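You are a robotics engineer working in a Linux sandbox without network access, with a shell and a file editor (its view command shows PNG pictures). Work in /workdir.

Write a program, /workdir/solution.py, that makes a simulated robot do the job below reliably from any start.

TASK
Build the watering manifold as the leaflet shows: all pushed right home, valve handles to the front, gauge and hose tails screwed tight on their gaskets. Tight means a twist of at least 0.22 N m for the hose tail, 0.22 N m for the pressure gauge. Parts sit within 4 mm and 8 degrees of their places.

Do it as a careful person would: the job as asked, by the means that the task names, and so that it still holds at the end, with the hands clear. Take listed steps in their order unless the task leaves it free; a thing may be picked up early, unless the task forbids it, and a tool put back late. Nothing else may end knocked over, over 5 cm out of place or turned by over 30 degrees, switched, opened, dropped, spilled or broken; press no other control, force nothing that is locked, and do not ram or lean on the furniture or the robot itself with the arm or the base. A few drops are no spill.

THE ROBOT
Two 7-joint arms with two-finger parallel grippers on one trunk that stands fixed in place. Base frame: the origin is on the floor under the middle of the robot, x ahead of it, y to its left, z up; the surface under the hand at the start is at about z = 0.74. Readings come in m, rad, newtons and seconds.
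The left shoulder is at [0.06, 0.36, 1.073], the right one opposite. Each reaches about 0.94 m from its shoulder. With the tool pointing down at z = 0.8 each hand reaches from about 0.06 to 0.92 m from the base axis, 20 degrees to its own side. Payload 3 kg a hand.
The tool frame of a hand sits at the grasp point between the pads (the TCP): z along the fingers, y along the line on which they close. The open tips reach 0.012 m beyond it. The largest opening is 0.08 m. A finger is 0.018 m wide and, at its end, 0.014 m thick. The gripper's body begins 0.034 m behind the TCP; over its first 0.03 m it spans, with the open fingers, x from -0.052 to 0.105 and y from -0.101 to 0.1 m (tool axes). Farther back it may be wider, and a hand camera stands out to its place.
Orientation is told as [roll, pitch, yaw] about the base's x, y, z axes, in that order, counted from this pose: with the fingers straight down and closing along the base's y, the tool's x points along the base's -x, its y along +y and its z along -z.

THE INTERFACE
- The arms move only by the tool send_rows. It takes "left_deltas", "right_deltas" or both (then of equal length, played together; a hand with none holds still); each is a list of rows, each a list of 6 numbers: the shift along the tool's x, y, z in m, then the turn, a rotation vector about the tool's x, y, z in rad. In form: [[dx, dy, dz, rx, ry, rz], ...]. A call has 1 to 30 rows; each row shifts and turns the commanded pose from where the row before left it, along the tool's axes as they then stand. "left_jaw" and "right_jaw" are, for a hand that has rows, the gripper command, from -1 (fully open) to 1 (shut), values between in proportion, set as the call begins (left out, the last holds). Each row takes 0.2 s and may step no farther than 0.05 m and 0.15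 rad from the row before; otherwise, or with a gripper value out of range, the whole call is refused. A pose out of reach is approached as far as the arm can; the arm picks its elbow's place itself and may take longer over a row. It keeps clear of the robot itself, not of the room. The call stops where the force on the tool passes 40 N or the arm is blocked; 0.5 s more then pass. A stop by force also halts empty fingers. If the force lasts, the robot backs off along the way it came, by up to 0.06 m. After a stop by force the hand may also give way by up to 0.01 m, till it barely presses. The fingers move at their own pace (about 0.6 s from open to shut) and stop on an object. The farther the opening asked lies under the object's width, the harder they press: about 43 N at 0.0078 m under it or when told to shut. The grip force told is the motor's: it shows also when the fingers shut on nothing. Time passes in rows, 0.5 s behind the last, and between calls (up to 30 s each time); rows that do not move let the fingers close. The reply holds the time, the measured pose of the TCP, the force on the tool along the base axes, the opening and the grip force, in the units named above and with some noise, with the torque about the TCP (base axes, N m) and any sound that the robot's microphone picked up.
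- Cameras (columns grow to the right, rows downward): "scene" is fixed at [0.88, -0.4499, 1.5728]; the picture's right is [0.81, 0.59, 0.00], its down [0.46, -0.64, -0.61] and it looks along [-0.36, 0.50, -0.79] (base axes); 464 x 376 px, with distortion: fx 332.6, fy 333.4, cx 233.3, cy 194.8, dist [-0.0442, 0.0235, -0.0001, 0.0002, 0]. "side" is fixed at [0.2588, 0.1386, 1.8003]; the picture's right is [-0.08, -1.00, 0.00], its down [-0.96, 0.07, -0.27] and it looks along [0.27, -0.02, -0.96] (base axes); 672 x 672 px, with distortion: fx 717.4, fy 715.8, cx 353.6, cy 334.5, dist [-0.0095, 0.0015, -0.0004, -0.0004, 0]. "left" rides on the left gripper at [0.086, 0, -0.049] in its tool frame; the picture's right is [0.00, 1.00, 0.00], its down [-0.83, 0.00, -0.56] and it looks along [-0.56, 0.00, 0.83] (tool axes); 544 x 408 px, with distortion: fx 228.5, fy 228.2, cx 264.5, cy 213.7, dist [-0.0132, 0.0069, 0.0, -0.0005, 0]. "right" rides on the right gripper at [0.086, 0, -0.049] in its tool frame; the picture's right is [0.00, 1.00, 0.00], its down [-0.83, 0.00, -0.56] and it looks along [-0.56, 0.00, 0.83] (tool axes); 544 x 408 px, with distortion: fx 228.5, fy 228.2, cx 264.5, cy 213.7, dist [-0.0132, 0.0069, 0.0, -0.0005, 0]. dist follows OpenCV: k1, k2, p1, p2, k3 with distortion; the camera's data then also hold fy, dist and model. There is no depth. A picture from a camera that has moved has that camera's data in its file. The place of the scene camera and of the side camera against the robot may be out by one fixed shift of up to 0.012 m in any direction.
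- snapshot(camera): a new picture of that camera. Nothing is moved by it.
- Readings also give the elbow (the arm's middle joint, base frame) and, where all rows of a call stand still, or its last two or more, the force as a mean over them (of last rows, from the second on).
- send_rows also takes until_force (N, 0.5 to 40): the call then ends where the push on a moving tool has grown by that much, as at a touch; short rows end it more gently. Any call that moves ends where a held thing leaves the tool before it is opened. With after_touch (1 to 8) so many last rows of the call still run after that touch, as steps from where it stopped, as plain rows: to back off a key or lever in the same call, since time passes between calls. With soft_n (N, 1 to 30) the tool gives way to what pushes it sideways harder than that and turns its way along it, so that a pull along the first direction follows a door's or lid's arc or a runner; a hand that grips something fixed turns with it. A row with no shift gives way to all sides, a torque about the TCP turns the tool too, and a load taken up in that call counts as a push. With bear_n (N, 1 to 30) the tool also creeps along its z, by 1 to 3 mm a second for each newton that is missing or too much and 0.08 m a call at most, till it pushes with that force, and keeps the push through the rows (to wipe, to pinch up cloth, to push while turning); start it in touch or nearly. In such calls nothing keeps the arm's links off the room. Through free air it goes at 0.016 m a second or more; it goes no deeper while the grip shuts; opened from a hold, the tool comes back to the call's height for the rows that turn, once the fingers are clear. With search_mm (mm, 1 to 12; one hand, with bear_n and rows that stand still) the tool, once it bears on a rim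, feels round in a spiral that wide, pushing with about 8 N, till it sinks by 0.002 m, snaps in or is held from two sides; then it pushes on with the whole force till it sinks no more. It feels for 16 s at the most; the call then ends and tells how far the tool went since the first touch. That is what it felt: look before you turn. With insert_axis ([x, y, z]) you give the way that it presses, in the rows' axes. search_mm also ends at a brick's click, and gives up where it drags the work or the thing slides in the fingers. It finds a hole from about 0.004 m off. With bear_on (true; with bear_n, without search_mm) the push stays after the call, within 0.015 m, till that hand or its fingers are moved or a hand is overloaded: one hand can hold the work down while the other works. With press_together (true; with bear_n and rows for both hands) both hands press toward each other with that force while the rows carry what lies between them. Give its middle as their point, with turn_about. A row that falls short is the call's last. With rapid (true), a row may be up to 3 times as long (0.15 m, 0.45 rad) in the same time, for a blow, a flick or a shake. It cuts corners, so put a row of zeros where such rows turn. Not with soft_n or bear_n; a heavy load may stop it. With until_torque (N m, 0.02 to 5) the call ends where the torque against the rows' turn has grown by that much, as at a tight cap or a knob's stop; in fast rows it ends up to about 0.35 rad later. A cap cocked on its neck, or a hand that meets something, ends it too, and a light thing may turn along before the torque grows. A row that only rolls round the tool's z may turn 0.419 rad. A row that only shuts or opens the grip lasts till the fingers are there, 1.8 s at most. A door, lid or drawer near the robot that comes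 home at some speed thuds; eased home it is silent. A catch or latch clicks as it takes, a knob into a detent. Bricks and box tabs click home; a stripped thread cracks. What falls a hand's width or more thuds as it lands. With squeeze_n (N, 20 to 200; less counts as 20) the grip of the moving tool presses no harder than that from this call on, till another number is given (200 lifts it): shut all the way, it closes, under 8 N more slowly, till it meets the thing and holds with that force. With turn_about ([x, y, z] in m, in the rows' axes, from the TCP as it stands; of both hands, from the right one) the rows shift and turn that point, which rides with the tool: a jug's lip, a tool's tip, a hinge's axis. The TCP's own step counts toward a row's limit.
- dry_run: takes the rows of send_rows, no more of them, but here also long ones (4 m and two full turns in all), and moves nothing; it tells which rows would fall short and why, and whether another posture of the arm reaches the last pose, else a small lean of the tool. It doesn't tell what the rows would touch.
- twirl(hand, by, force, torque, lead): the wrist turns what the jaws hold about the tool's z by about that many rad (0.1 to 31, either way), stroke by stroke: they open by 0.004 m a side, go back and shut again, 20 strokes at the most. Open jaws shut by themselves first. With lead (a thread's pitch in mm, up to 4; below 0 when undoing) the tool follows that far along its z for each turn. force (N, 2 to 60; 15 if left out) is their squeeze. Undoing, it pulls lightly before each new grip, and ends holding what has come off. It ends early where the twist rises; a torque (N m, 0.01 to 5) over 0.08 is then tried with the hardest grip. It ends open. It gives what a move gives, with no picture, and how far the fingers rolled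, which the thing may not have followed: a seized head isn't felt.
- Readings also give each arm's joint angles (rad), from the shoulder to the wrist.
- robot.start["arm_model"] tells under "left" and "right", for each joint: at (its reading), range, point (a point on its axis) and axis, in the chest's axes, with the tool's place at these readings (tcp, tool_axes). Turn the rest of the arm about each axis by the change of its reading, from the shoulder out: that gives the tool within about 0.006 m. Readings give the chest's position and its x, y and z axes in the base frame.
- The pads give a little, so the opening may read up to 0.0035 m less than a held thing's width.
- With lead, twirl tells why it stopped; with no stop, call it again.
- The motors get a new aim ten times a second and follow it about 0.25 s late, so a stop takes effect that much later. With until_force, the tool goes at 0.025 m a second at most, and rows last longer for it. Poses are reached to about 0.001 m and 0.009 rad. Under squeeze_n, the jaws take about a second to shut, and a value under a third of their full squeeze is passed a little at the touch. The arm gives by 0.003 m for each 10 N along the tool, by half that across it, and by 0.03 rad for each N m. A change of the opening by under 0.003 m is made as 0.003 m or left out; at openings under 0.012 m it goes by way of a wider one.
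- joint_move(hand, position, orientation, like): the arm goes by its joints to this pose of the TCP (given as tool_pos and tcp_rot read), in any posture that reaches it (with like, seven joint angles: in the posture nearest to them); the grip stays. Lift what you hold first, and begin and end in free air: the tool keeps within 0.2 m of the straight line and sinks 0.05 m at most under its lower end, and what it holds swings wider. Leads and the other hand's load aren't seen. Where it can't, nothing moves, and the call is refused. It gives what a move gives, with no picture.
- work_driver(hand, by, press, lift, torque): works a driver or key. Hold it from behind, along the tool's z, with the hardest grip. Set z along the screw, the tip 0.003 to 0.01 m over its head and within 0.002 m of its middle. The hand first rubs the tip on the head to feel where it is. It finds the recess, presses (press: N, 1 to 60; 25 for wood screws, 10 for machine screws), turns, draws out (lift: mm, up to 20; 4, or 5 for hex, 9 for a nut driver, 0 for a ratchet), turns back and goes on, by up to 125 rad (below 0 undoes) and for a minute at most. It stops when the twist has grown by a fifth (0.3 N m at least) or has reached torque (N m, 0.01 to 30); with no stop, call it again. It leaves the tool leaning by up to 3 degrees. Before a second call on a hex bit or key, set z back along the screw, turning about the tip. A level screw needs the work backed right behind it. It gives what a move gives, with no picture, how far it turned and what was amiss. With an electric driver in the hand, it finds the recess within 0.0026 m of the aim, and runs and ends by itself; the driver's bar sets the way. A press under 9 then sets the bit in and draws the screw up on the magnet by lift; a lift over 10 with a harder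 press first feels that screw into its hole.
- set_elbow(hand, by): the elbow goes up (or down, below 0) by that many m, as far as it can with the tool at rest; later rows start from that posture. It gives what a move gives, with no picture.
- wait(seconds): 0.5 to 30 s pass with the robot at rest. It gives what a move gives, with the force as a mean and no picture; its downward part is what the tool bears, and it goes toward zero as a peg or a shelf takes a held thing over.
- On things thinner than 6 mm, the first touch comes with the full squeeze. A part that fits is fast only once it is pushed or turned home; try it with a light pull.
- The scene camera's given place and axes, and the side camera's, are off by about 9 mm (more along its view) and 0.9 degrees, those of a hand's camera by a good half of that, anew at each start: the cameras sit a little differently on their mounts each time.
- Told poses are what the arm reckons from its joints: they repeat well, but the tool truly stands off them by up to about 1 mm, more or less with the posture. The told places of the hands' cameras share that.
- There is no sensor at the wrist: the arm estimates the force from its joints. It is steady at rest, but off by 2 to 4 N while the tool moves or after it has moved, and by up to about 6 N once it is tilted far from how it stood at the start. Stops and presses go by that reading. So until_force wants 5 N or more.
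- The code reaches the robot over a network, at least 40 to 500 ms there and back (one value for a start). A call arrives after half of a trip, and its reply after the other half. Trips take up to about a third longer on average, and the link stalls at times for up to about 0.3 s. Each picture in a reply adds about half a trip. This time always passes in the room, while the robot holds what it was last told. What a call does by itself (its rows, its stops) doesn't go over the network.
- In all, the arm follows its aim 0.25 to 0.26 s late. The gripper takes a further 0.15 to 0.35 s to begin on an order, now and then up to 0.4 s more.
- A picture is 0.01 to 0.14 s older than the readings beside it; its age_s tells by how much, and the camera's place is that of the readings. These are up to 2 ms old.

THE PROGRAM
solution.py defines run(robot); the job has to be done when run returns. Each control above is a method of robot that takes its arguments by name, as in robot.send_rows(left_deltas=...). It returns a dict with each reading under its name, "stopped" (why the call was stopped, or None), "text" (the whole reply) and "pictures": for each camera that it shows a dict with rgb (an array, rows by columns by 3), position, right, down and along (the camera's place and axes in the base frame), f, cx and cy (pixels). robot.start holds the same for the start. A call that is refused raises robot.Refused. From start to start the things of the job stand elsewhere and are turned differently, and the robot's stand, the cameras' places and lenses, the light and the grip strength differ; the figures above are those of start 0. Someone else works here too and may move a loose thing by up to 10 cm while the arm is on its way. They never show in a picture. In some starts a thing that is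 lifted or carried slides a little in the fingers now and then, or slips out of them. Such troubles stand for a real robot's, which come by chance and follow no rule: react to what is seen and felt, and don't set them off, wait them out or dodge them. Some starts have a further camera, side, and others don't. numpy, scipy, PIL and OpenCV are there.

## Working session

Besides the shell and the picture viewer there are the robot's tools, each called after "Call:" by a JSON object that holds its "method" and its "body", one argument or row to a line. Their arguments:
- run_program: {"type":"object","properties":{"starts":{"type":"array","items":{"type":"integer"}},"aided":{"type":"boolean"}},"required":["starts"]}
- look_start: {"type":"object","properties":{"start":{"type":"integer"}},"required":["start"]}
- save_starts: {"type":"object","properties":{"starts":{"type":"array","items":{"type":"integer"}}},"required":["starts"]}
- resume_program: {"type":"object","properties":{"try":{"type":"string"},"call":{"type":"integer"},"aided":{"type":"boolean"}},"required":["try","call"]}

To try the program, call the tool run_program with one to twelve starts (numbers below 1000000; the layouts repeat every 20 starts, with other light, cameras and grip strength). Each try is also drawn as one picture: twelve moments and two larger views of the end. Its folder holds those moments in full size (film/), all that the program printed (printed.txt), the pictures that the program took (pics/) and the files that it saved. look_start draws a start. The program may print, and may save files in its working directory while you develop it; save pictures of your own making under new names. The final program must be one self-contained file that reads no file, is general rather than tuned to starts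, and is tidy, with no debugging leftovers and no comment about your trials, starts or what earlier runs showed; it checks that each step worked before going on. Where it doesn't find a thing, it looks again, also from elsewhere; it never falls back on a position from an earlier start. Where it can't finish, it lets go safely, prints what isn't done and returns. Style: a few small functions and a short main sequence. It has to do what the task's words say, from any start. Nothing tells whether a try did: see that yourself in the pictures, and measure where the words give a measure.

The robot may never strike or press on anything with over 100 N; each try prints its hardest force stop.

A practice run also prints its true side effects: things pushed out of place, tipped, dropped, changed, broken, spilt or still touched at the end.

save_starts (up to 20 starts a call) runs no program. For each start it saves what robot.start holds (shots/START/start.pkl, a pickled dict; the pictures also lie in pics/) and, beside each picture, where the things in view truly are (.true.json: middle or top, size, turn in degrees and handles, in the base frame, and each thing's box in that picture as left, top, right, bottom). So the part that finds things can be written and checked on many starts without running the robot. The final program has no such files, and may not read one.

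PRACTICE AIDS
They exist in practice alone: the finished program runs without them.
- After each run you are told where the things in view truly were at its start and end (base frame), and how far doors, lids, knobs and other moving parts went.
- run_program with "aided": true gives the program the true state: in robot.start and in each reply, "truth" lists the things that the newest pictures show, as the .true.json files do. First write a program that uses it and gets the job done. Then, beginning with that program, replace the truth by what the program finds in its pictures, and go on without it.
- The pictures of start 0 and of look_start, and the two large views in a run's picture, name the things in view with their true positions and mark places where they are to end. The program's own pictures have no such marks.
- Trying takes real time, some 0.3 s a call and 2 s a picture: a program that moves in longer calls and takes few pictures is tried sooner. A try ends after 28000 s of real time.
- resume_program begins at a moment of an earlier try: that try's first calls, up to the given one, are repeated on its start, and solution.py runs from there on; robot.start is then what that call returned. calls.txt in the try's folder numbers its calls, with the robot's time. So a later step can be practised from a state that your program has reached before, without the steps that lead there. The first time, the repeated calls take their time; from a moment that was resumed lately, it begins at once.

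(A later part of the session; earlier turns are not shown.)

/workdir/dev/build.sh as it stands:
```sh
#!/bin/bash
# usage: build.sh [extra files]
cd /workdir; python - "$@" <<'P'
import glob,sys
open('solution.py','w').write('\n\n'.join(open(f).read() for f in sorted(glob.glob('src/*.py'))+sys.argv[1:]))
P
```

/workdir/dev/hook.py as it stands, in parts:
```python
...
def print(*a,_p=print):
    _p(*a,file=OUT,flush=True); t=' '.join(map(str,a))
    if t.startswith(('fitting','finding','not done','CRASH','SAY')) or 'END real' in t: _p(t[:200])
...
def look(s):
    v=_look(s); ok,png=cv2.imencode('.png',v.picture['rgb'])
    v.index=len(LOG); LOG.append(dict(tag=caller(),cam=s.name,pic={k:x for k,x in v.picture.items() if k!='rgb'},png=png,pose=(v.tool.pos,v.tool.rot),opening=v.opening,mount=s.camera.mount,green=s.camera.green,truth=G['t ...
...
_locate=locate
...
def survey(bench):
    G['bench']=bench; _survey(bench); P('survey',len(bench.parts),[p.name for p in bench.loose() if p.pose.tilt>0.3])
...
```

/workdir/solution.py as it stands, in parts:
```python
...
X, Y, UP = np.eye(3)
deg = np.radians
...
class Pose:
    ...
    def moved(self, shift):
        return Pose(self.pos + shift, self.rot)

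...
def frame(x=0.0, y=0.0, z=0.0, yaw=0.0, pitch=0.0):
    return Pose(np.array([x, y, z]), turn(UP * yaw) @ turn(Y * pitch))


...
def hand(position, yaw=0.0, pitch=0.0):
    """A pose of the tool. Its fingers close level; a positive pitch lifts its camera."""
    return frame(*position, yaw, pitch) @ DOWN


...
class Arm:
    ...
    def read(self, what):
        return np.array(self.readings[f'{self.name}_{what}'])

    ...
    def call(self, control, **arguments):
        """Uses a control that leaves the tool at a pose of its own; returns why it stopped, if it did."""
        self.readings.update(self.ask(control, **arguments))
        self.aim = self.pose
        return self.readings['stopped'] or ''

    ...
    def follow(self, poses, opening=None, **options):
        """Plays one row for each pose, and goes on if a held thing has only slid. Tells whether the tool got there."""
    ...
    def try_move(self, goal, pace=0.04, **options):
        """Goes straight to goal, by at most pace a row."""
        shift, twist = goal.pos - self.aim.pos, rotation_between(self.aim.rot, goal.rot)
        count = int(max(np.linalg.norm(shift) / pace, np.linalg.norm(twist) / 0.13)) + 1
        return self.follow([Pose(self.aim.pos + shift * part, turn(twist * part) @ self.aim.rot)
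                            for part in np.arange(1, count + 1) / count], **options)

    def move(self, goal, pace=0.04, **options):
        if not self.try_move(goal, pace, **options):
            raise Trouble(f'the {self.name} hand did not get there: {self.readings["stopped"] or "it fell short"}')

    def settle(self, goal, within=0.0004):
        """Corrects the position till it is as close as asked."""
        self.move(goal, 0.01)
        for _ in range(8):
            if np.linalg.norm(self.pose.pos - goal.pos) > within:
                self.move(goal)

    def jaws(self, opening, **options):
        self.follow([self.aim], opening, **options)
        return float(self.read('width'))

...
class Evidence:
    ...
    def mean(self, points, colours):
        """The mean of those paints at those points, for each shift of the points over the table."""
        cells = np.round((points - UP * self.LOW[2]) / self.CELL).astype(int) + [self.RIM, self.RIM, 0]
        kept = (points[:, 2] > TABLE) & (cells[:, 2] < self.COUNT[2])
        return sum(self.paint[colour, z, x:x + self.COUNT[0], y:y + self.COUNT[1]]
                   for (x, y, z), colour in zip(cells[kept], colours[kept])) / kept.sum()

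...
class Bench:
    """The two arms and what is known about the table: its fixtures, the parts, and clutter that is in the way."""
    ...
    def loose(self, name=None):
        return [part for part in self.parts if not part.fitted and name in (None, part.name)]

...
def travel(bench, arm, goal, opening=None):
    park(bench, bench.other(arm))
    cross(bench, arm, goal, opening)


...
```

```bash
cd /workdir; ls runs/041_start9 runs/041_start9/film dev; cat runs/041_start9/full.txt | cut -c1-230 | head -150
```

```text
dev:
base0.py
base1.py
build.sh
cal
cal0.py
collect.py
collect2.py
exp_lay.py
geo.py
geo0.pkl
hand0.pkl
hold1.py
hook.py
lib.py
meas.py
meas2.py
mount0.pkl
paint.pkl
par.sh
pics.sh
pr.sh
res3.py
resume.sh
ring2.py
ring3.py
ring4.py
ring5.py
ringtest.py
sheet.py
stat1.py
stat2.py
t_cal.py
t_det.py
t_map.py
t_paint.py
t_plan.py
t_plan2.py
tw1.py
tw2.py

runs/041_start9:
calls.txt
film
film.png
full.txt
log.pkl
pics
printed.txt
solution.py
state00.pkl
state01.pkl
state02.pkl
state03.pkl
state04.pkl
state05.pkl
state06.pkl
state07.pkl
state08.pkl
state09.pkl
state10.pkl
state11.pkl
state12.pkl
state13.pkl
state14.pkl
state15.pkl
state16.pkl

runs/041_start9/film:
00_0s.png
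01_53s.png
02_109s.png
03_182s.png
04_285s.png
05_439s.png
06_605s.png
07_788s.png
08_974s.png
09_1226s.png
10_1566s.png
11_1970s.png
  61 #32 cal right 5 met 0.76 [ 2.5  5.6 -0.7  0.9 -3.9  6.7] [668.6   1.4 740. ]
  90 #43 cal left 5 met 0.79 [-4.7  1.3 -4.6  0.8  1.5  2.8] [668.  -0. 740.]
  90 #43 survey 17 []
  90 #43 STEP 0 stop end
  90 #43 shift_aside gauge right cost 0.8 tilts 0 0 yaws 15 15 [ 639.5 -269.   740. ] -> [ 416.  -279.9  741. ]
 101 #46   v20 take gauge met 0.91 [ 639.1 -268.7  740. ] d [-0.4  0.3  0. ] [0. 0. 0.] 
 112 #51     held w 0.0488 f 36.0
 120 #55     let go gap 0.2 put_down
 124 #57 push_on stop end right cost 2.5 tilts 27 63 yaws 135 -63 [755.1 -94.6 740. ] -> [ 668.1 -194.   776. ]
 133 #61   v22 take stop end met 0.60 [754.1 -95.7 740. ] d [-0.9 -1.   0. ] [0. 0. 0.] true [0.754, -0.097, 0.754] y-64 t0
 144 #66     held w 0.0323 f 36.0
 157 #71   v24 held stop end [ 0.3  0.3  0.5 -0.1] 0.38 [ 0.3  0.3  0.5 -0.1] 0.38  true-nominal(tool) [0.2 0.4 0. ] t90 F35.5
 157 #71   v24 misplacement manifold met 0.76 [-0.3 -0.   0.1] 
 162 #74     send_rows right [ 668.  -216.4  775.3] F [-0.1, -3.7, -0.7] w 0.0323 UNTIL 
 165 #74     let go gap 0.4 push_on
 169 #77   v25 confirm stop end SEEN met 0.69 like 0.86 d [ 0.6  0.9 -0.1] [5.3 0.3 1.9] true [0.668, -0.209, 0.776] y0 t90
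 169 #77 STEP 1 riser
 169 #77 push_on riser left cost 0.3 tilts 0 0 yaws -30 -14 [756.1  71.  740. ] -> [667.9 142.5 795. ]
 182 #81   v26 take riser met 0.97 [756.   68.9 740. ] d [-0.1 -2.1  0. ] [0. 0. 0.] true [0.756, 0.069, 0.775] y116 t0
 193 #86     held w 0.0257 f 35.6
 197 #89   v28 held riser [ 0.  -0.3 -0.2  0. ] 0.74 [ 0.1 -0.3 -0.2 -0.1] 0.74  true-nominal(tool) [ 0.7 -1.2 -0.1] t1 F36.0
 197 #89   v28 misplacement manifold met 0.76 [-0.2  0.2  0. ] 
 210 #96     send_rows left [668.1 142.  852.3] F [0.7, -1.4, 1.0] w 0.0257 UNTIL 
 213 #96     let go gap -0.0 push_on
 217 #99   v29 confirm riser SEEN met 0.67 like 0.88 d [ 0.5 -0.6 -0.4] [-0.2 -0.2  0. ] true [0.668, 0.142, 0.83] y136 t0
 217 #99 STEP 2 riser
 217 #99 push_on riser right cost 0.3 tilts 0 0 yaws 29 30 [ 483.8 -121.3  740. ] -> [667.9  47.5 795. ]
 228 #102   v30 take riser met 0.80 [ 482.9 -120.2  740. ] d [-0.9  1.1  0. ] [0. 0. 0.] true [0.483, -0.121, 0.775] y133 t0
 239 #107     held w 0.0257 f 36.1
 245 #111   v32 held riser [ 0.7 -0.3  0.  -0.1] 0.63 [ 1.  -0.3 -0.  -0.5] 0.70  true-nominal(tool) [ 1.7 -0.5  0.7] t0 F35.5
 245 #111   v32 misplacement manifold met 0.63 [0.6 0.7 0. ] 
 263 #122     send_rows right [668.9  48.2 853.2] F [0.5, -0.5, 1.9] w 0.0257 UNTIL 
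 266 #122     let go gap 0.1 push_on
 270 #125   v33 confirm riser SEEN met 0.69 like 0.85 d [ 0.1  0.1 -0.4] [-0.1 -0.   0. ] true [0.668, 0.047, 0.83] y135 t0
 270 #125 STEP 3 riser
 270 #125 push_on riser right cost 0.3 tilts 0 0 yaws 59 30 [414. 254. 740.] -> [668.  -47.5 795. ]
 274 #127   v34 take riser met 0.82 [414.9 255.1 740. ] d [0.8 1.1 0. ] [0. 0. 0.] true [0.414, 0.254, 0.775] y121 t0
 285 #132     held w 0.0257 f 36.8
 292 #136   v36 held riser [ 0.7  0.8  0.3 -0.1] 0.70 [ 0.8  0.8  0.3 -0.2] 0.72  true-nominal(tool) [1.  0.5 1. ] t0 F35.7
 292 #136   v36 misplacement manifold met 0.53 [-0.1  1.   0. ] 
 311 #147     send_rows right [669.1 -46.8 853.5] F [1.6, -1.6, 1.7] w 0.0257 UNTIL 
 314 #147     let go gap -0.2 push_on
 318 #150   v37 confirm riser SEEN met 0.62 like 0.82 d [ 0.4 -0.2  0.3] [-0.1 -0.4 -0. ] true [0.668, -0.048, 0.83] y90 t0
 318 #150 STEP 4 riser
 318 #150 push_on riser left cost 0.4 tilts 0 0 yaws -30 -44 [806.9 143.5 740. ] -> [ 668.1 -142.5  795. ]
 330 #153   v38 take riser met 0.90 [806.7 143.6 740. ] d [-0.1  0.1  0. ] [0. 0. 0.] true [0.807, 0.143, 0.775] y-34 t0
 341 #158     held w 0.0257 f 36.3
 348 #162   v40 held riser [ 0.2  0.   0.1 -0. ] 0.61 [-0.7  0.  -0.4  1.3] 0.69  true-nominal(tool) [-0.8 -1.1 -0.5] t0 F36.2
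 348 #162   v40 misplacement manifold met 0.71 [-0.2  0.2  0. ] 
 360 #170     send_rows left [ 667.7 -142.3  879. ] F [0.2, -0.8, -0.5] w 0.0257 UNTIL 
 362 #171     send_rows left [ 667.5 -142.5  853.2] F [-0.5, -1.1, 0.8] w 0.0257 stopped in row 2 (left hand): it sank and bears again, or is held from two sides {'the left tool went since the first touch': [-0.0003, 0.0001, -0.00
 370 #172     send_rows left [ 668.  -142.5  853.1] F [0.0, -2.1, 0.1] w 0.0257 UNTIL 
 373 #172     let go gap -0.4 push_on
 377 #175   v41 confirm riser SEEN met 0.73 like 0.87 d [-0.  -0.6 -0.4] [-0.2  0.2  0. ] true [0.668, -0.143, 0.83] y-45 t0
 377 #175 STEP 5 red valve
 377 #175 push_on red valve left cost 0.5 tilts 0 0 yaws 46 -29 [770.7 289.9 740. ] -> [667.9 142.5 841. ]
 382 #177   v42 take red valve met 0.53 [770.7 289.7 740. ] d [ 0.  -0.2  0. ] [0. 0. 0.] true [0.769, 0.279, 0.778] y-11 t0
 393 #182     held w 0.0399 f 35.9
 400 #186   v44 held red valve [ 0.3  0.5  0.7 -0. ] 0.53 [ 0.3  0.5  0.7 -0. ] 0.53  true-nominal(tool) [ 0.6 -0.4  0.2] t0 F36.3
 400 #186   v44 misplacement riser met 0.61 [ 0.1 -0.2  0. ] true [0.668, 0.142, 0.83] y136 t0
 408 #190     send_rows left [669.1 142.3 890.2] F [0.4, -1.6, 0.9] w 0.0399 UNTIL 
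 411 #190     let go gap 0.0 push_on
 415 #193   v45 confirm red valve SEEN met 0.61 like 0.84 d [-0.4  0.2  1.1] [-0.2 -0.3  2.8] true [0.657, 0.142, 0.879] y-88 t0
 415 #193 STEP 6 blue valve
 415 #193 push_on blue valve left cost 0.7 tilts 0 0 yaws 40 30 [668.3 266.2 740. ] -> [667.9  47.5 841. ]
 423 #197   v46 take blue valve met 0.60 [668.5 265.2 740. ] d [ 0.3 -0.9  0. ] [ 0.   0.  -0.7] true [0.658, 0.263, 0.778] y-79 t0
 434 #202     held w 0.0399 f 35.7
 440 #206   v48 held blue valve [-0.1  0.3  0.2 -0.1] 0.53 [-0.1  0.3  0.2 -0.2] 0.54  true-nominal(tool) [ 0.1  0.9 -0.3] t0 F36.6
 440 #206   v48 misplacement riser met 0.64 [-0.4 -1.   0. ] true [0.668, 0.047, 0.83] y135 t0
 450 #211     send_rows left [667.8  46.5 890.4] F [0.8, -0.9, 0.6] w 0.0399 UNTIL 
 453 #211     let go gap -0.3 push_on
 456 #214   v49 confirm blue valve SEEN met 0.56 like 0.81 d [-0.3  0.5  0.9] [-0.   0.1 -0.3] true [0.657, 0.047, 0.879] y-89 t0
 456 #214 STEP 7 yellow valve
 456 #214 push_on yellow valve left cost 0.4 tilts 0 0 yaws -14 -29 [563.2 231.1 740. ] -> [668.  -47.5 841. ]
 464 #218   v50 take yellow valve met 0.67 [563.3 230.6 740. ] d [ 0.1 -0.5  0. ] [0. 0. 1.] true [0.553, 0.228, 0.778] y-75 t0
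 475 #223     held w 0.0399 f 35.9
 482 #227   v52 held yellow valve [-0.1 -0.1  0.6 -0.2] 0.54 [-0.2 -0.1  0.7 -0.1] 0.55  true-nominal(tool) [-0.4 -0.2  0.6] t0 F36.2
 482 #227   v52 misplacement riser met 0.62 [-0.3 -1.   0. ] true [0.668, -0.048, 0.83] y90 t0
 489 #230     send_rows left [668.4 -48.2 891.4] F [0.4, -0.5, 0.7] w 0.0399 UNTIL 
 492 #230     let go gap -0.1 push_on
 496 #233   v53 confirm yellow valve SEEN met 0.57 like 0.81 d [-0.3  0.8  0.7] [-0.  -0.1  0.6] true [0.657, -0.048, 0.879] y-91 t0
 496 #233 STEP 8 adaptor
 496 #233 push_on adaptor right cost 0.3 tilts 0 0 yaws 15 45 [ 520.7 -216.6  740. ] -> [ 668.1 -142.5  841. ]
 506 #237     joint_move left [ 329.9  560.  1079.8] F [0.5, -1.3, -0.3] w 0.0559  
 514 #241   v54 take adaptor met 0.65 [ 521.5 -216.6  740. ] d [0.8 0.1 0. ] [0. 0. 0.] true [0.521, -0.218, 0.765] y-87 t0
 525 #246     held w 0.0379 f 36.5
 531 #250   v56 held adaptor [-0.2 -0.5 -0.1 -0.1] 0.66 [-0.1 -0.5 -1.8  4.5] 0.70  true-nominal(tool) [ 0.9 -0.3 -0.5] t0 F35.6
 531 #250   v56 misplacement riser met 0.66 [0.4 0.8 0. ] true [0.668, -0.143, 0.83] y-45 t0
 541 #255     send_rows right [ 669.2 -141.5  868.8] F [0.1, -0.3, 2.4] w 0.0379 UNTIL 
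 544 #255     let go gap 0.2 push_on
 548 #258   v57 confirm adaptor SEEN met 0.60 like 0.52 d [0.1 0.3 0.5] [-0.1 -0.2 -0. ] true [0.668, -0.142, 0.866] y-56 t0
 548 #258 STEP 9 gasket
 548 #258 lay_gasket gasket left cost 2.3 tilts 0 0 yaws -25 -44 [550.1 134.5 760.7] -> [667.9 142.5 905. ]
 564 #262   v58 take gasket met 0.83 [551.  134.3 760.7] d [ 0.9 -0.2  0. ] [0. 0. 0.] true [0.55, 0.134, 0.761] y-86 t0
 612 #287     held w 0.0343 f 0.3
 618 #291   v60 held gasket [ 0.4 -0.   0.3  0. ] 0.83 [ 0.4 -0.   0.3  0. ] 0.83  true-nominal(tool) [ 0.  -0.3  0.2] t0 F0.2
 618 #291   v60 misplacement red valve met 0.57 [-0.5  0.4  0. ] true [0.657, 0.142, 0.879] y-88 t0
 633 #300     let go gap 8.1 lay_gasket
 645 #308     send_rows left [667.6 142.6 919. ] F [-0.7, -1.7, 1.6] w 0.0294 UNTIL 
 652 #310 STEP 10 gasket
 652 #310 lay_gasket gasket right cost 2.3 tilts 0 0 yaws 34 45 [564.6 -59.9 760.7] -> [667.9  47.5 905. ]
 666 #314   v61 take gasket met 0.84 [565.6 -58.8 760.7] d [0.9 1.2 0. ] [0. 0. 0.] true [0.565, -0.06, 0.761] y-86 t0
 690 #327     held w 0.0342 f 1.5
 696 #331   v63 held gasket [0.6 0.2 1.  0.2] 0.70 [0.6 0.2 1.  0.2] 0.70  true-nominal(tool) [ 1.1 -0.7  0.7] t0 F0.9
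 696 #331   v63 misplacement blue valve met 0.54 [-0.1  1.6  0. ] true [0.657, 0.047, 0.879] y-89 t0
 703 #334     let go gap 7.8 lay_gasket
 715 #342     send_rows right [668.2  49.  919. ] F [0.1, -0.8, 3.3] w 0.0292 UNTIL 
 723 #344 STEP 11 gasket
 723 #344 lay_gasket gasket right cost 2.4 tilts 0 0 yaws 34 45 [554.9  69.7 760.7] -> [668.  -47.5 905. ]
 730 #347   v64 take gasket met 0.84 [556.   70.9 760.7] d [1.  1.2 0. ] [0. 0. 0.] true [0.555, 0.07, 0.761] y-86 t0
 798 #382     held w 0.0342 f 0.9
 805 #386   v66 held gasket [ 0.1  0.3 -0.1  0. ] 0.77 [ 0.1  0.3 -0.1  0. ] 0.77  true-nominal(tool) [ 2.5 -0.  -0.2] t0 F0.8
 805 #386   v66 misplacement yellow valve met 0.51 [0.5 1.5 0. ] true [0.657, -0.048, 0.879] y-91 t0
 823 #396     let go gap 7.7 lay_gasket
 833 #403     send_rows right [668.5 -45.5 919. ] F [-0.2, -0.6, 1.7] w 0.0291 UNTIL 
 841 #405 STEP 12 gasket
 841 #405 lay_gasket gasket right cost 2.0 tilts 0 0 yaws 4 60 [559.8   4.9 760.7] -> [ 668.1 -142.5  879. ]
 847 #408   v67 take gasket met 0.84 [560.2   6.4 760.7] d [0.4 1.5 0. ] [0. 0. 0.] true [0.56, 0.005, 0.761] y-86 t0
 889 #435     send_rows right [559.9   6.3 763.8] F [0.4, -0.5, 0.7] w 0.0332 stopped in row 1 (right hand): the held thing left the tool 
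 906 #446     send_rows right [560.    6.4 767.4] F [1.3, -0.8, 1.2] w 0.0333 stopped in row 4 (right hand): the held thing left the tool 
 911 #447     held w 0.0333 f 0.6
 918 #451   v69 held gasket [ 0.1  0.1  0.3 -0. ] 0.16 [ 0.1  0.1  0.3 -0. ] 0.16  true-nominal(tool) [-78.5  52.3  13.1] t0 F0.0
 918 #451   v69 misplacement adaptor met 0.65 [0.1 0.3 0. ] true [0.668, -0.142, 0.866] y-56 t0
 923 #453     let go gap 8.8 lay_gasket
 932 #459     send_rows right [ 668.4 -142.   889.4] F [0.8, -1.0, 0.4] w 0.0292 UNTIL 
fitting the gasket: the gasket is not on the spigot
 957 #470   v70 misplacement adaptor met 0.68 [0.3 0.3 0. ] true [0.668, -0.143, 0.866] y-56 t0
 970 #480     send_rows right [ 669.2 -141.7  889.1] F [0.4, -1.0, 2.2] w 0.0292 UNTIL 
1023 #504 survey 17 []
1023 #504 lay_gasket gasket right cost 2.0 tilts 0 0 yaws 4 60 [559.5   6.4 760.7] -> [ 668.1 -142.5  879. ]
1035 #507   v81 take gasket met 0.69 [560.3   7.1 760.7] d [0.8 0.7 0. ] [0. 0. 0.] true [0.559, 0.007, 0.761] y-92 t0
1060 #522     held w 0.0343 f 0.6
1067 #526   v83 held gasket [ 0.1 -0.1  0.   0.1] 0.19 [ 0.1 -0.1  0.   0.1] 0.19  true-nominal(tool) [ 2.  -1.1  1.6] t0 F1.5
1067 #526   v83 misplacement adaptor met 0.68 [-0.7  0.4  0. ] true [0.668, -0.143, 0.866] y-56 t0
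1078 #532     let go gap 8.3 lay_gasket
1088 #539     send_rows right [ 667.6 -142.5  901.7] F [0.7, -0.6, 2.7] w 0.0299 UNTIL 
1100 #544     send_rows right [ 667.  -141.5  903. ] F [1.3, 0.0, 2.3] w 0.0291 UNTIL 
1120 #555     send_rows right [ 667.5 -142.1  892.7] F [1.1, 0.2, 1.2] w 0.0291 UNTIL 
1128 #557 STEP 13 hose tail
1134 #560 screw_on hose tail left cost 0.5 tilts 0 0 yaws -45 -44 [417.8 -68.5 740. ] -> [667.9 142.5 906.5]
1144 #563   v84 take hose tail met 0.78 [417.9 -68.4 740. ] d [0.1 0.  0. ] [0. 0. 0.] true [0.418, -0.068, 0.761] y-90 t0
1155 #568     held w 0.0350 f 36.1
1162 #572   v86 held hose tail [-0.   0.2 -0.4  0.2] 0.65 [-0.   0.2 -0.4  0.2] 0.65  true-nominal(tool) [-0.   0.9 -0.3] t0 F35.7
1162 #572   v86 misplacement red valve met 0.60 [-0.4  0.4  0. ] true [0.657, 0.142, 0.879] y-88 t0
1177 #581     send_rows left [668.7 142.3 931.9] F [-0.5, 0.5, 1.4] w 0.035 UNTIL 
1194 #590     twirl left [667.2 143.1 929.2] F [1.5, -2.1, 0.3] w 0.0542  {'fingers rolled': 9.495, 'strokes': 4}
1226 #591     twirl left [667.6 142.8 926.3] F [2.5, -1.7, 1.7] w 0.0542  {'fingers rolled': 9.495, 'strokes': 4}
1269 #592     twirl left [667.4 141.9 924.2] F [1.8, -1.7, 0.9] w 0.0541 the twist at the wrist rose to the torque asked for {'fingers rolled': 5.445, 'strokes': 4}
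1325 #602   v87 confirm hose tail SEEN met 0.77 like 0.93 d [-0.1 -0.3 -0.1] [ 0.  -0.4 -0. ] true [0.668, 0.142, 0.928] y-88 t0
1325 #602 STEP 14 hose tail
```

View /workdir/start0/pics/000_side.png

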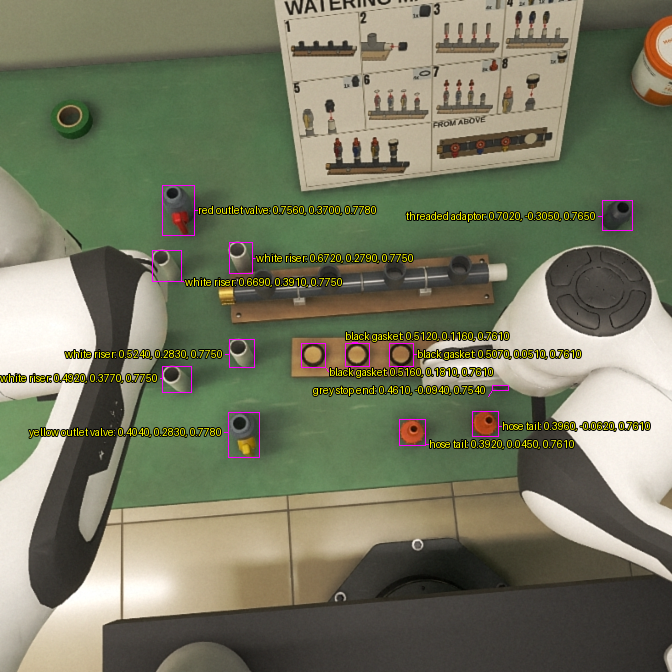

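```bash
cd /workdir; grep -n "STEP 1[3-6]" runs/041_start7/full.txt; sed -n '/STEP 15/,$p' runs/041_start7/full.txt | cut -c1-260 | head -40; grep -n "dry_run\|short" runs/041_start7/calls.txt | cut -c1-200 | tail -40
```

```text
125: 915 #480 STEP 13 hose tail
658:658 1219.8 s dry_run
659:659 1220.2 s dry_run
660:660 1220.7 s dry_run
661:661 1221.1 s dry_run
662:662 1221.6 s dry_run
663:663 1222.1 s dry_run
664:664 1222.7 s dry_run
687:687 1264.0 s dry_run
743:743 1383.0 s dry_run
744:744 1383.4 s dry_run
745:745 1383.8 s dry_run
746:746 1384.3 s dry_run
747:747 1384.8 s dry_run
748:748 1385.3 s dry_run
749:749 1385.8 s dry_run
750:750 1386.3 s dry_run
751:751 1386.8 s dry_run
752:752 1387.4 s dry_run
767:767 1419.4 s dry_run
823:823 1538.4 s dry_run
824:824 1538.9 s dry_run
825:825 1539.3 s dry_run
826:826 1539.8 s dry_run
827:827 1540.2 s dry_run
828:828 1540.7 s dry_run
829:829 1541.2 s dry_run
830:830 1541.7 s dry_run
831:831 1542.1 s dry_run
832:832 1542.7 s dry_run
848:848 1575.2 s dry_run
904:904 1693.0 s dry_run
905:905 1693.5 s dry_run
906:906 1693.9 s dry_run
907:907 1694.4 s dry_run
908:908 1694.8 s dry_run
909:909 1695.3 s dry_run
910:910 1695.9 s dry_run
911:911 1696.5 s dry_run
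912:912 1697.0 s dry_run
913:913 1697.5 s dry_run
```

```bash
cd /workdir; sed -n '125,165p' runs/041_start7/full.txt | cut -c1-260; cat runs/041_start7/printed.txt | tail -12 | cut -c1-250; sed -n '480,520p' runs/041_start7/calls.txt | cut -c1-200
```

```text
 915 #480 STEP 13 hose tail
 921 #491 screw_on hose tail right cost 0.5 tilts 0 0 yaws 15 44 [389.8 -38.7 740. ] -> [567.8 142.4 906.5]
 932 #494   v70 take hose tail met 0.75 [390.7 -38.2 740. ] d [0.9 0.5 0. ] [0. 0. 0.] true [0.39, -0.039, 0.761] y-105 t0
 942 #499     held w 0.0340 f 40.8
 948 #503   v72 held hose tail [-0.6  0.  -0.5 -0.1] 0.71 [-0.4  0.  -0.6  0.1] 0.72  true-nominal(tool) [ 0.3 -1.3 -0.5] t0 F40.5
 948 #503   v72 misplacement red valve met 0.54 [ 0.6  2.6 -0. ] true [0.557, 0.142, 0.879] y-90 t0
 956 #509     send_rows right [568.6 144.1 931.9] F [0.2, -1.2, -2.0] w 0.034 UNTIL 
fitting the hose tail: the left hand did not get there: it fell short
 980 #529     joint_move left [ 330.1  559.8 1079.7] F [0.7, -1.2, 0.5] w 0.0522  
 989 #533     send_rows right [393.8 -35.8 831. ] F [1.1, 0.0, -1.0] w 0.0343 stopped in row 6 (right hand): the force on the tool passed its limit at 40 N (the readings are from after the stop) 
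 991 #533     let go gap -93.3 free_hands
1009 #541   v73 look_at_stem hose tail NOT SEEN met 0.08 like 0.00 d [0. 0. 0.] [0. 0. 0.] true [0.393, -0.031, 0.835] y-106 t0
1049 #562 survey 16 ['hose tail']
1058 #573 screw_on hose tail right cost 0.6 tilts 0 0 yaws 29 44 [ 396.5 -152.1  740. ] -> [567.8 142.4 906.5]
1068 #576   v85 take hose tail met 0.81 [ 396.8 -151.5  740. ] d [0.3 0.6 0. ] [0. 0. 0.] true [0.396, -0.153, 0.761] y-90 t0
1078 #581     held w 0.0340 f 41.7
1085 #585   v87 held hose tail [-0.2 -0.6  0.1 -0.1] 0.73 [-0.2 -0.6  0.2  0.1] 0.78  true-nominal(tool) [ 0.7 -0.3 -0.5] t0 F40.6
1085 #585   v87 misplacement red valve met 0.14 [0. 0. 0.] true [0.382, -0.027, 0.778] y-112 t0
fitting the hose tail: the fingers did not close on the red valve
1139 #619     let go gap -166.0 put_down
1157 #628     joint_move left [ 561.6  147.4 1080.2] F [-0.4, -0.3, -0.8] w 0.08  
1166 #632   v88 look_at_stem hose tail NOT SEEN met 0.09 like 0.00 d [0. 0. 0.] [0. 0. 0.] true [0.393, -0.031, 0.835] y-106 t0
1209 #653 survey 16 ['hose tail']
1218 #664 screw_on hose tail left cost 0.6 tilts 0 0 yaws -15 -45 [ 397.7 -155.1  740. ] -> [567.8 142.4 906.5]
1231 #667   v100 take hose tail met 0.81 [ 398.1 -155.1  740. ] d [ 0.3 -0.   0. ] [0. 0. 0.] true [0.398, -0.155, 0.761] y-90 t0
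1242 #672     held w 0.0350 f 40.9
1248 #676   v102 held hose tail [ 0.2 -0.3 -0.1 -0.1] 0.72 [ 0.2 -0.3 -0.1 -0.1] 0.72  true-nominal(tool) [ 0.9 -0.4 -0. ] t0 F41.4
1248 #676   v102 misplacement red valve met 0.15 [0. 0. 0.] true [0.382, -0.027, 0.778] y-112 t0
fitting the hose tail: the fingers did not close on the red valve
1306 #707     let go gap -166.6 put_down
1330 #720   v103 look_at_stem hose tail NOT SEEN met 0.07 like 0.00 d [0. 0. 0.] [0. 0. 0.] true [0.393, -0.031, 0.835] y-106 t0
1374 #741 survey 16 ['hose tail']
1382 #752 screw_on hose tail left cost 0.6 tilts 0 0 yaws -15 -45 [ 398.7 -154.1  740. ] -> [567.8 142.4 906.5]
1396 #755   v115 take hose tail met 0.76 [ 398.4 -154.7  740. ] d [-0.3 -0.6  0. ] [0. 0. 0.] true [0.398, -0.155, 0.761] y-90 t0
1406 #760     held w 0.0350 f 40.4
1413 #764   v117 held hose tail [ 0.3  0.1 -0.   0.1] 0.78 [0.2 0.  0.1 0.4] 0.81  true-nominal(tool) [-0.2 -0.2 -0.7] t0 F40.9
1413 #764   v117 misplacement red valve met 0.15 [0. 0. 0.] true [0.382, -0.027, 0.778] y-112 t0
fitting the hose tail: the fingers did not close on the red valve
1463 #787     let go gap -166.4 put_down
1486 #800   v118 look_at_stem hose tail NOT SEEN met 0.09 like 0.00 d [0. 0. 0.] [0. 0. 0.] true [0.393, -0.031, 0.835] y-106 t0
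1528 #821 survey 16 ['hose tail']
fitting the hose tail: the left hand did not get there: it fell short
fitting the hose tail: the fingers did not close on the red valve
fitting the hose tail: the fingers did not close on the red valve
fitting the hose tail: the fingers did not close on the red valve
fitting the hose tail: the fingers did not close on the red valve
fitting the hose tail: the hose tail is not where it was
not done: fitting the hose tail, and what comes after it
1726 #924 END real 2121
480 915.2 s send_rows
481 921.1 s send_rows
482 921.7 s dry_run
483 922.1 s dry_run
484 922.5 s dry_run
485 922.9 s dry_run
486 923.3 s dry_run
487 923.8 s dry_run
488 924.2 s dry_run
489 924.6 s dry_run
490 925.0 s dry_run
491 925.5 s dry_run
492 930.9 s send_rows
493 932.0 s send_rows
494 932.4 s snapshot
495 933.8 s send_rows
496 936.5 s send_rows
497 938.6 s send_rows
498 939.1 s snapshot
499 941.6 s send_rows
500 943.8 s send_rows
501 946.8 s send_rows
502 948.1 s send_rows
503 948.5 s snapshot
504 951.1 s send_rows
505 952.3 s send_rows
506 953.5 s send_rows
507 954.7 s send_rows
508 955.8 s send_rows
509 957.5 s send_rows
510 958.1 s dry_run
511 958.5 s dry_run
512 958.9 s dry_run
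513 959.5 s dry_run
514 959.8 s dry_run
515 960.2 s dry_run
516 960.6 s dry_run
517 961.0 s dry_run
518 961.6 s dry_run
519 964.5 s send_rows
520 966.0 s send_rows
```

```bash
cd /workdir; cat dev/ring5.py; ls runs | tail -32 | tr '\n' ' '; for d in runs/03[4-9]* runs/040*; do echo "== $d"; head -c 1500 $d/printed.txt | cut -c1-170 | head -8; done 2>/dev/null | head -90
```

```text
def run(robot):
    L=Arm(robot,'left');A=Arm(robot,'right'); Arm.last=robot.wait(seconds=0.5)
    A.go(A.p+UP*0.05); A.go([0.45,-0.3,1.05],rot(0))
    c=np.array([0.512,0.116,0.765]); R=rot(np.radians(-4))
    def ser(w,n=5):
        t0=Arm.last['t']; L.jaw(w); o=[]; dt=Arm.last['t']-t0; st=Arm.last['stopped']
        for i in range(n):
            o.append('%.1f/%.1f'%(Arm.last['left_width']*1000,Arm.last['left_grip_force'])); Arm.last=robot.wait(seconds=0.5)
        print('%.2f'%(w*1000),'dt %.1f'%dt,' '.join(o),'STOP' if st else '')
        L.jaw(0.040)
    L.go([0.5,c[1],1.0],R,jaw=0.044)
    for w in (0.0336,0.0335,0.0334,0.0333,0.0332): ser(w)
    L.go(c+UP*0.02,R); L.go(c,R,step=0.006); L.go(c,R)
    for w in (0.034,0.0338,0.0336,0.0335,0.0334,0.0333,0.0332,0.0331,0.033,0.0332,0.0334,0.0336,0.0338,0.034,0.032,0.032,0.0331,0.0331,0.032,0.0336,0.0336,0.032,0.034,0.031,0.0325,0.0325,0.0,0.0336,0.0336): ser(w)
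    print(Arm.last['text'])
024_start16 024_start17 024_start18 024_start19 025_start0 026_start0 027_start0 028_start0 029_start0 030_start0 031_start0 032_start0 033_start0 034_start0 035_start0 036_start0 037_start0 038_start0 039_start1 039_start2 040_start1 040_start2 040_start3 040_start4 041_start10 041_start11 041_start3 041_start5 041_start6 041_start7 041_start8 041_start9 == runs/034_start0
 379 #248 ===== 0.003 0 0
Traceback (most recent call last):
  File "solution.py", line 1333, in run
    try: main(Spy(robot))
         ~~~~^^^^^^^^^^^^
  File "solution.py", line 1376, in main
    try: lay(bench,name,home,stem,h,err,zig)
         ~~~^^^^^^^^^^^^^^^^^^^^^^^^^^^^^^^^
== runs/035_start0
 379 #248 ===== 0.003 0 0
 404 #264     send_rows left [507.6  50.3 766.8] F [1.1, 1.1, -0.9] w 0.0332 stopped in row 4 (left hand): the held thing left the tool 
 409 #266     held w 0.0338 f 3.8
 414 #270 force 3.7 true [0.618, 0.242, 0.941] y-75 t0 nominal [618.5 241.5 944.1]
 414 #270 z fit [ 2.9 -2.8] 0.7068568
 418 #273 in 3.1 true [0.617, 0.243, 0.91] y-75 t9
 421 #276 ON true [0.619, 0.243, 0.905] y-75 t0
 431 #285 stroke 45 0.2 true [0.619, 0.243, 0.905] y-75 t0
== runs/036_start0
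none 0.5
none 1.2
none 2.2
F3.8 n3 s1 d [  1   1 -12] [  2   2 -22] t0 stops 1 2.1 0.6 0.1 0.1 0.1 0.0 0.1 0.1
none 0.5
none 1.2
none 2.2
F4.8 n1 s0 d [ -1   0 -22] [ -1   0 -22] t0 stops 1 0.6 1.3 0.0
== runs/037_start0
0.7635 0.0342 0:0.0,0.1/33.8 2:0.6,0.4/33.8 3:0.6,0.4/34.1 4:0.0,0.0/34.1 5:0.6,0.9/34.1 6:0.5,0.6/34.4 7:0.4,0.3/34.4 8:0.1,0.2/34.7 10:21.3,39.6/34.1 12:39.7,39.6/33.5
0.7635 0.0338 0:2.0,1.7/34.1 2:0.1,0.4/34.1 3:0.2,0.4/34.1 4:0.2,0.1/34.1 5:0.5,0.4/34.1 6:39.8,38.9/33.2 7:16.9,40.4/34.1 8:2.9,2.8/34.4 10:5.5,5.7/34.7 12:3.5,3.1/34.4
0.7635 0.0335 0:3.0,2.5/33.8 2:39.5,40.3/32.9 3:39.4,39.7/32.9 4:10.7,9.9/33.5 5:1.8,1.7/33.8 6:39.4,40.0/32.9 7:40.3,40.1/33.2 8:3.9,4.0/34.1 10:40.2,40.7/33.5 12:4.6,4.
0.7715 0.0342 0:0.0,0.0/34.4 2:0.0,0.1/34.4 3:0.2,0.1/34.4 4:0.0,0.0/34.4 5:0.1,0.1/34.4 6:0.0,0.0/34.4 7:0.7,0.4/34.4 8:0.0,0.5/34.7 10:40.6,40.4/33.8 12:4.3,4.1/34.7
0.7715 0.0338 0:2.1,2.4/34.1 2:0.1,0.1/34.1 3:0.1,0.1/34.1 4:0.4,0.1/34.1 5:0.0,0.2/34.1 6:41.1,40.8/33.8 7:1.9,2.2/34.1 8:39.5,39.7/33.2 10:41.0,40.9/33.8 12:1.1,1.0/33.
0.7715 0.0335 0:40.4,40.2/33.2 2:3.5,4.0/34.1 3:4.2,3.9/34.1 4:5.6,5.8/34.4 5:3.5,3.6/34.1 6:2.8,3.1/33.8 7:16.6,5.8/34.1 8:1.4,1.7/34.1 10:4.7,5.5/34.4 12:4.8,4.9/34.7
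== runs/038_start0
-0.3 -1 2 dt 6 None t: 400.8 left_tool_pos: [0.516, 0.1808, 0.763] left_tcp_rot: [-0.003, 0.003, 0.23] left_wrist_force: [0.1, 1.1, -1.1] left_mean force: [0.44, 1.18, -0
   after z763.0 F 0.1 w 0.0512 [ 0.  0. -2.] 0 -76.0
   up z782.4 F 0.0 w 0.0512 [ -0.   1. -21.] 0 -76.0
   5s z782.4 F 0.0 w 0.0512 [ -0.   1. -21.] 0 -76.0
-3 -4 2 dt 29 it has come off its thread and is still held t: 446.8 left_tool_pos: [0.5121, 0.1116, 0.7721] left_tcp_rot: [0.0, 0.003, 1.62] left_wrist_force: [0.0, -0.2,
   after z772.1 F 21.9 w 0.0325 [ -0.  -8. -11.] 1 121.0
   up z775.9 F 42.7 w 0.0031 [ 1. -1.  4.] 86 103.0
   5s z775.8 F 43.1 w 0.0028 [ 1. -1.  4.] 87 101.0
== runs/039_start1
CRASH KeyError('manifold') true:1397 < locate:1426 < misplacement:1204 < present:1193 < push_on:1238 < <lambda>:1369 < persist:1354 < fit:1368 < fit:1460 < main:1480 < ru
 139 #69 END real 97
== runs/039_start2
CRASH KeyError('manifold') true:1397 < locate:1426 < misplacement:1204 < present:1193 < push_on:1238 < <lambda>:1369 < persist:1354 < fit:1368 < fit:1460 < main:1480 < ru
 136 #71 END real 99
== runs/040_start1
fitting the riser: the blue valve is not where it was
fitting the yellow valve: the left hand did not get there: stopped in row 5 (left hand): the held thing left the tool; the commanded pose is now the measured one
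fitting the yellow valve: the yellow valve cannot be shifted
fitting the yellow valve: the yellow valve cannot be shifted
fitting the yellow valve: the yellow valve cannot be shifted
fitting the yellow valve: the yellow valve cannot be shifted
fitting the yellow valve: the yellow valve cannot be shifted
CRASH Trouble('fitting the yellow valve') persist:1359 < fit:1368 < fit:1460 < main:1480 < run:1471
== runs/040_start2
fitting the stop end: the right hand did not get there: stopped in row 3 (right hand): the held thing left the tool; the commanded pose is now the measured one
fitting the gasket: the gasket is not seen in its place
fitting the gasket: the gasket does not lie flat
fitting the gasket: the gasket does not lie flat
fitting the gasket: the gasket does not lie flat
fitting the gasket: the gasket does not lie flat
fitting the gasket: the gasket does not lie flat
CRASH Trouble('fitting the gasket') persist:1359 < fit:1368 < fit:1460 < main:1480 < run:1471
== runs/040_start3
fitting the stop end: the gauge is not where it was
fitting the stop end: the manifold is not seen where it should be
fitting the stop end: the manifold is not seen where it should be
fitting the stop end: the manifold is not seen where it should be
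fitting the stop end: the manifold is not seen where it should be
fitting the stop end: the manifold is not seen where it should be
CRASH Trouble('fitting the stop end') persist:1359 < fit:1368 < fit:1460 < main:1480 < run:1471
 712 #324 END real 551
== runs/040_start4
fitting the stop end: the left hand did not get there: stopped in row 1 (left hand): the held thing left the tool; the commanded pose is now the measured one
fitting the stop end: the stop end is not where it was
 876 #531 END real 702
```

```bash
cd /workdir; for s in 6 7 9 11; do echo "== $s"; grep -A4 "take gasket" runs/041_start$s/full.txt | grep "held\|left the tool\|40 N" | cut -c1-200; done
```

```text
== 6
== 7
 593 #299     held w 0.0343 f 0.8
 600 #303   v60 held gasket [-0.1  0.  -0.4 -0.1] 0.65 [-0.1  0.  -0.4 -0.1] 0.65  true-nominal(tool) [-0.8 -1.3 -0.6] t0 F0.6
 747 #380     held w 0.0335 f 0.6
 753 #384   v63 held gasket [-0.7 -0.2 -0.9  0.2] 0.39 [-0.7 -0.2 -0.9  0.2] 0.39  true-nominal(tool) [ 0.9 -0.   2.6] t0 F2.1
 803 #412     held w 0.0340 f 1.0
 809 #416   v66 held gasket [ 0.8 -0.1  0.8 -0.1] 0.78 [ 0.8 -0.1  0.8 -0.1] 0.78  true-nominal(tool) [0.5 0.2 1.2] t0 F1.3
 877 #456     held w 0.0345 f 1.5
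 884 #460   v69 held gasket [ 0.3 -0.1  0.3 -0. ] 0.77 [ 0.3 -0.1  0.3 -0. ] 0.77  true-nominal(tool) [ 0.5 -0.7  0.4] t0 F1.0
== 9
 612 #287     held w 0.0343 f 0.3
 618 #291   v60 held gasket [ 0.4 -0.   0.3  0. ] 0.83 [ 0.4 -0.   0.3  0. ] 0.83  true-nominal(tool) [ 0.  -0.3  0.2] t0 F0.2
 690 #327     held w 0.0342 f 1.5
 696 #331   v63 held gasket [0.6 0.2 1.  0.2] 0.70 [0.6 0.2 1.  0.2] 0.70  true-nominal(tool) [ 1.1 -0.7  0.7] t0 F0.9
 798 #382     held w 0.0342 f 0.9
 805 #386   v66 held gasket [ 0.1  0.3 -0.1  0. ] 0.77 [ 0.1  0.3 -0.1  0. ] 0.77  true-nominal(tool) [ 2.5 -0.  -0.2] t0 F0.8
 889 #435     send_rows right [559.9   6.3 763.8] F [0.4, -0.5, 0.7] w 0.0332 stopped in row 1 (right hand): the held thing left the tool 
 906 #446     send_rows right [560.    6.4 767.4] F [1.3, -0.8, 1.2] w 0.0333 stopped in row 4 (right hand): the held thing left the tool 
 911 #447     held w 0.0333 f 0.6
 918 #451   v69 held gasket [ 0.1  0.1  0.3 -0. ] 0.16 [ 0.1  0.1  0.3 -0. ] 0.16  true-nominal(tool) [-78.5  52.3  13.1] t0 F0.0
1060 #522     held w 0.0343 f 0.6
1067 #526   v83 held gasket [ 0.1 -0.1  0.   0.1] 0.19 [ 0.1 -0.1  0.   0.1] 0.19  true-nominal(tool) [ 2.  -1.1  1.6] t0 F1.5
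== 11
 766 #373     send_rows left [503.5  53.8 763.5] F [-0.5, 0.2, -1.0] w 0.0333 stopped in row 1 (left hand): the held thing left the tool 
 783 #384     held w 0.0333 f 0.0
 790 #388   v88 held gasket [ 0.3 -0.8  0.  -0.3] 0.24 [ 0.3 -0.8  0.  -0.3] 0.24  true-nominal(tool) [ 91.3 -93.8 183.2] t0 F0.1
 951 #474     held w 0.0333 f 0.7
 958 #478   v102 held gasket [ 0.1 -0.   0.1 -0.1] 0.16 [ 0.1 -0.   0.1 -0.1] 0.16  true-nominal(tool) [ 89.4 -96.3 184.2] t0 F0.0
1095 #547     held w 0.0337 f 0.7
1101 #551   v116 held gasket [ 0.  -0.5  0.2  0.2] 0.35 [ 0.  -0.5  0.2  0.2] 0.35  true-nominal(tool) [-1.3  0.2  5.6] t1 F0.5
1177 #593     held w 0.0337 f 0.9
1184 #597   v119 held gasket [ 0.5 -0.3  0.8  0. ] 0.82 [ 0.5 -0.3  0.8  0. ] 0.82  true-nominal(tool) [ 0.1 -0.1  0.6] t0 F1.1
1249 #637     held w 0.0342 f 1.8
1255 #641   v122 held gasket [ 0.8  0.4  0.9 -0.1] 0.74 [ 0.8  0.4  0.9 -0.1] 0.74  true-nominal(tool) [0.5 0.4 0.7] t0 F1.2
1331 #681     held w 0.0342 f 1.3
1337 #685   v125 held gasket [-0.1  0.1 -0.2 -0. ] 0.12 [-0.1  0.1 -0.2 -0. ] 0.12  true-nominal(tool) [-92.4   7.6  13.6] t0 F0.0
```

```bash
cd /workdir; cat > dev/ring6.py <<'E'
def tr(pos):
    T=[t for t in G['truth'] if t['name']=='black gasket']; t=min(T,key=lambda t:np.linalg.norm(np.array(t['centre'])-pos)); return np.array(t['centre']),t['yaw'],t['tilt']
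def main(robot):
    bench=Bench(robot); G['bench']=bench; survey(bench); rng=np.random.default_rng(int(bench.fixtures[1].pose.yaw*1e5)%1000)
    rings=bench.loose('gasket')
    for trial in range(24):
        ring=rings[trial//6]; arm=bench.arms[int(ring.pose.pos[1]<0.03)]; h=(0.003,0.0065,0.009)[trial%3]
        try:
            yaw=bench.fixtures[1].pose.yaw+deg(30)*rng.integers(-1,2)
            if trial%6==0: travel(bench,arm,hand(ring.pose.pos+UP*0.06,yaw),0.05)
            else: arm.move(hand(ring.pose.pos+UP*0.06,yaw),opening=0.05)
            _locate(ring,arm.look()); c0,y0,t0=tr(ring.pose.pos)
            pose=hand(ring.pose.pos+UP*h,yaw); arm.move(pose.moved(UP*0.02)); arm.move(pose,0.005); arm.settle(pose)
            width=0.0343; L=[]; f0=arm.read('wrist_force')
            for attempt in range(30):
                j=(0,3,-3)[attempt%3]
                arm.move(pose@frame(yaw=deg(j)),opening=0.04); arm.jaws(width); F=[arm.read('grip_force')]
                while len(F)<3 and 0.6<np.mean(F)<3.3: arm.call('wait',seconds=0.5); F.append(arm.read('grip_force'))
                L.append('%d:%.1f>%.1f/%.1f'%(j,width*1000-30,arm.read('width')*1000-30,np.mean(F)))
                if 0.6<np.mean(F)<3.3: break
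                width+=0.0002 if np.mean(F)>2 else -0.00012
            lat=(arm.read('wrist_force')-f0)@pose.rot
            ok=arm.follow([arm.aim.moved(UP*l) for l in (0.001,0.002,0.004,0.006,0.009,0.014,0.02)]); arm.try_move(pose.moved(UP*0.02))
            F=[]
            for _ in range(3): arm.call('wait',seconds=0.5); F.append(arm.read('grip_force'))
            arm.look(); c1,y1,t1=tr(arm.pose.pos); d1=(c1-arm.pose.pos+UP*h)@pose.rot
            for s in (X*0.0,UP*0.05,UP*0.02): arm.try_move(pose.moved(UP*0.02+s))
            arm.try_move(pose.moved(UP*0.02)); arm.call('wait',seconds=6)
            arm.look(); c2,y2,t2=tr(arm.pose.pos); d2=(c2-arm.pose.pos+UP*h)@pose.rot
            print('SAY h%.0f'%(h*1000),'dy%d'%((np.degrees(yaw)-y0+15)%30-15),'off',((c0-pose.pos)@pose.rot*1000)[:2],'lat%.1f'%lat[1],'F%.1f w%.1f'%(np.mean(F),arm.read('width')*1000),d1*1000,d2*1000,'t%d'%t2,'n%d'%len(L),' '.join(L[-4:]))
            print('   all',' '.join(L))
            if abs(d2[2])<0.008:
                arm.settle(pose.moved(-pose.rot@d2+(c0-ring.pose.pos)*0+UP*0.008)); arm.try_move(pose.moved(-pose.rot@d2+UP*0.001),0.002)
            arm.jaws(0.05); arm.move(pose.moved(UP*0.04))
        except Trouble as t:
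            print('SAY trouble',t); arm.jaws(0.05); arm.try_move(arm.aim.moved(UP*0.04))
E
dev/build.sh dev/hook.py dev/ring6.py; python -c "import ast;ast.parse(open('solution.py').read())"
```

```text
(no output)
```

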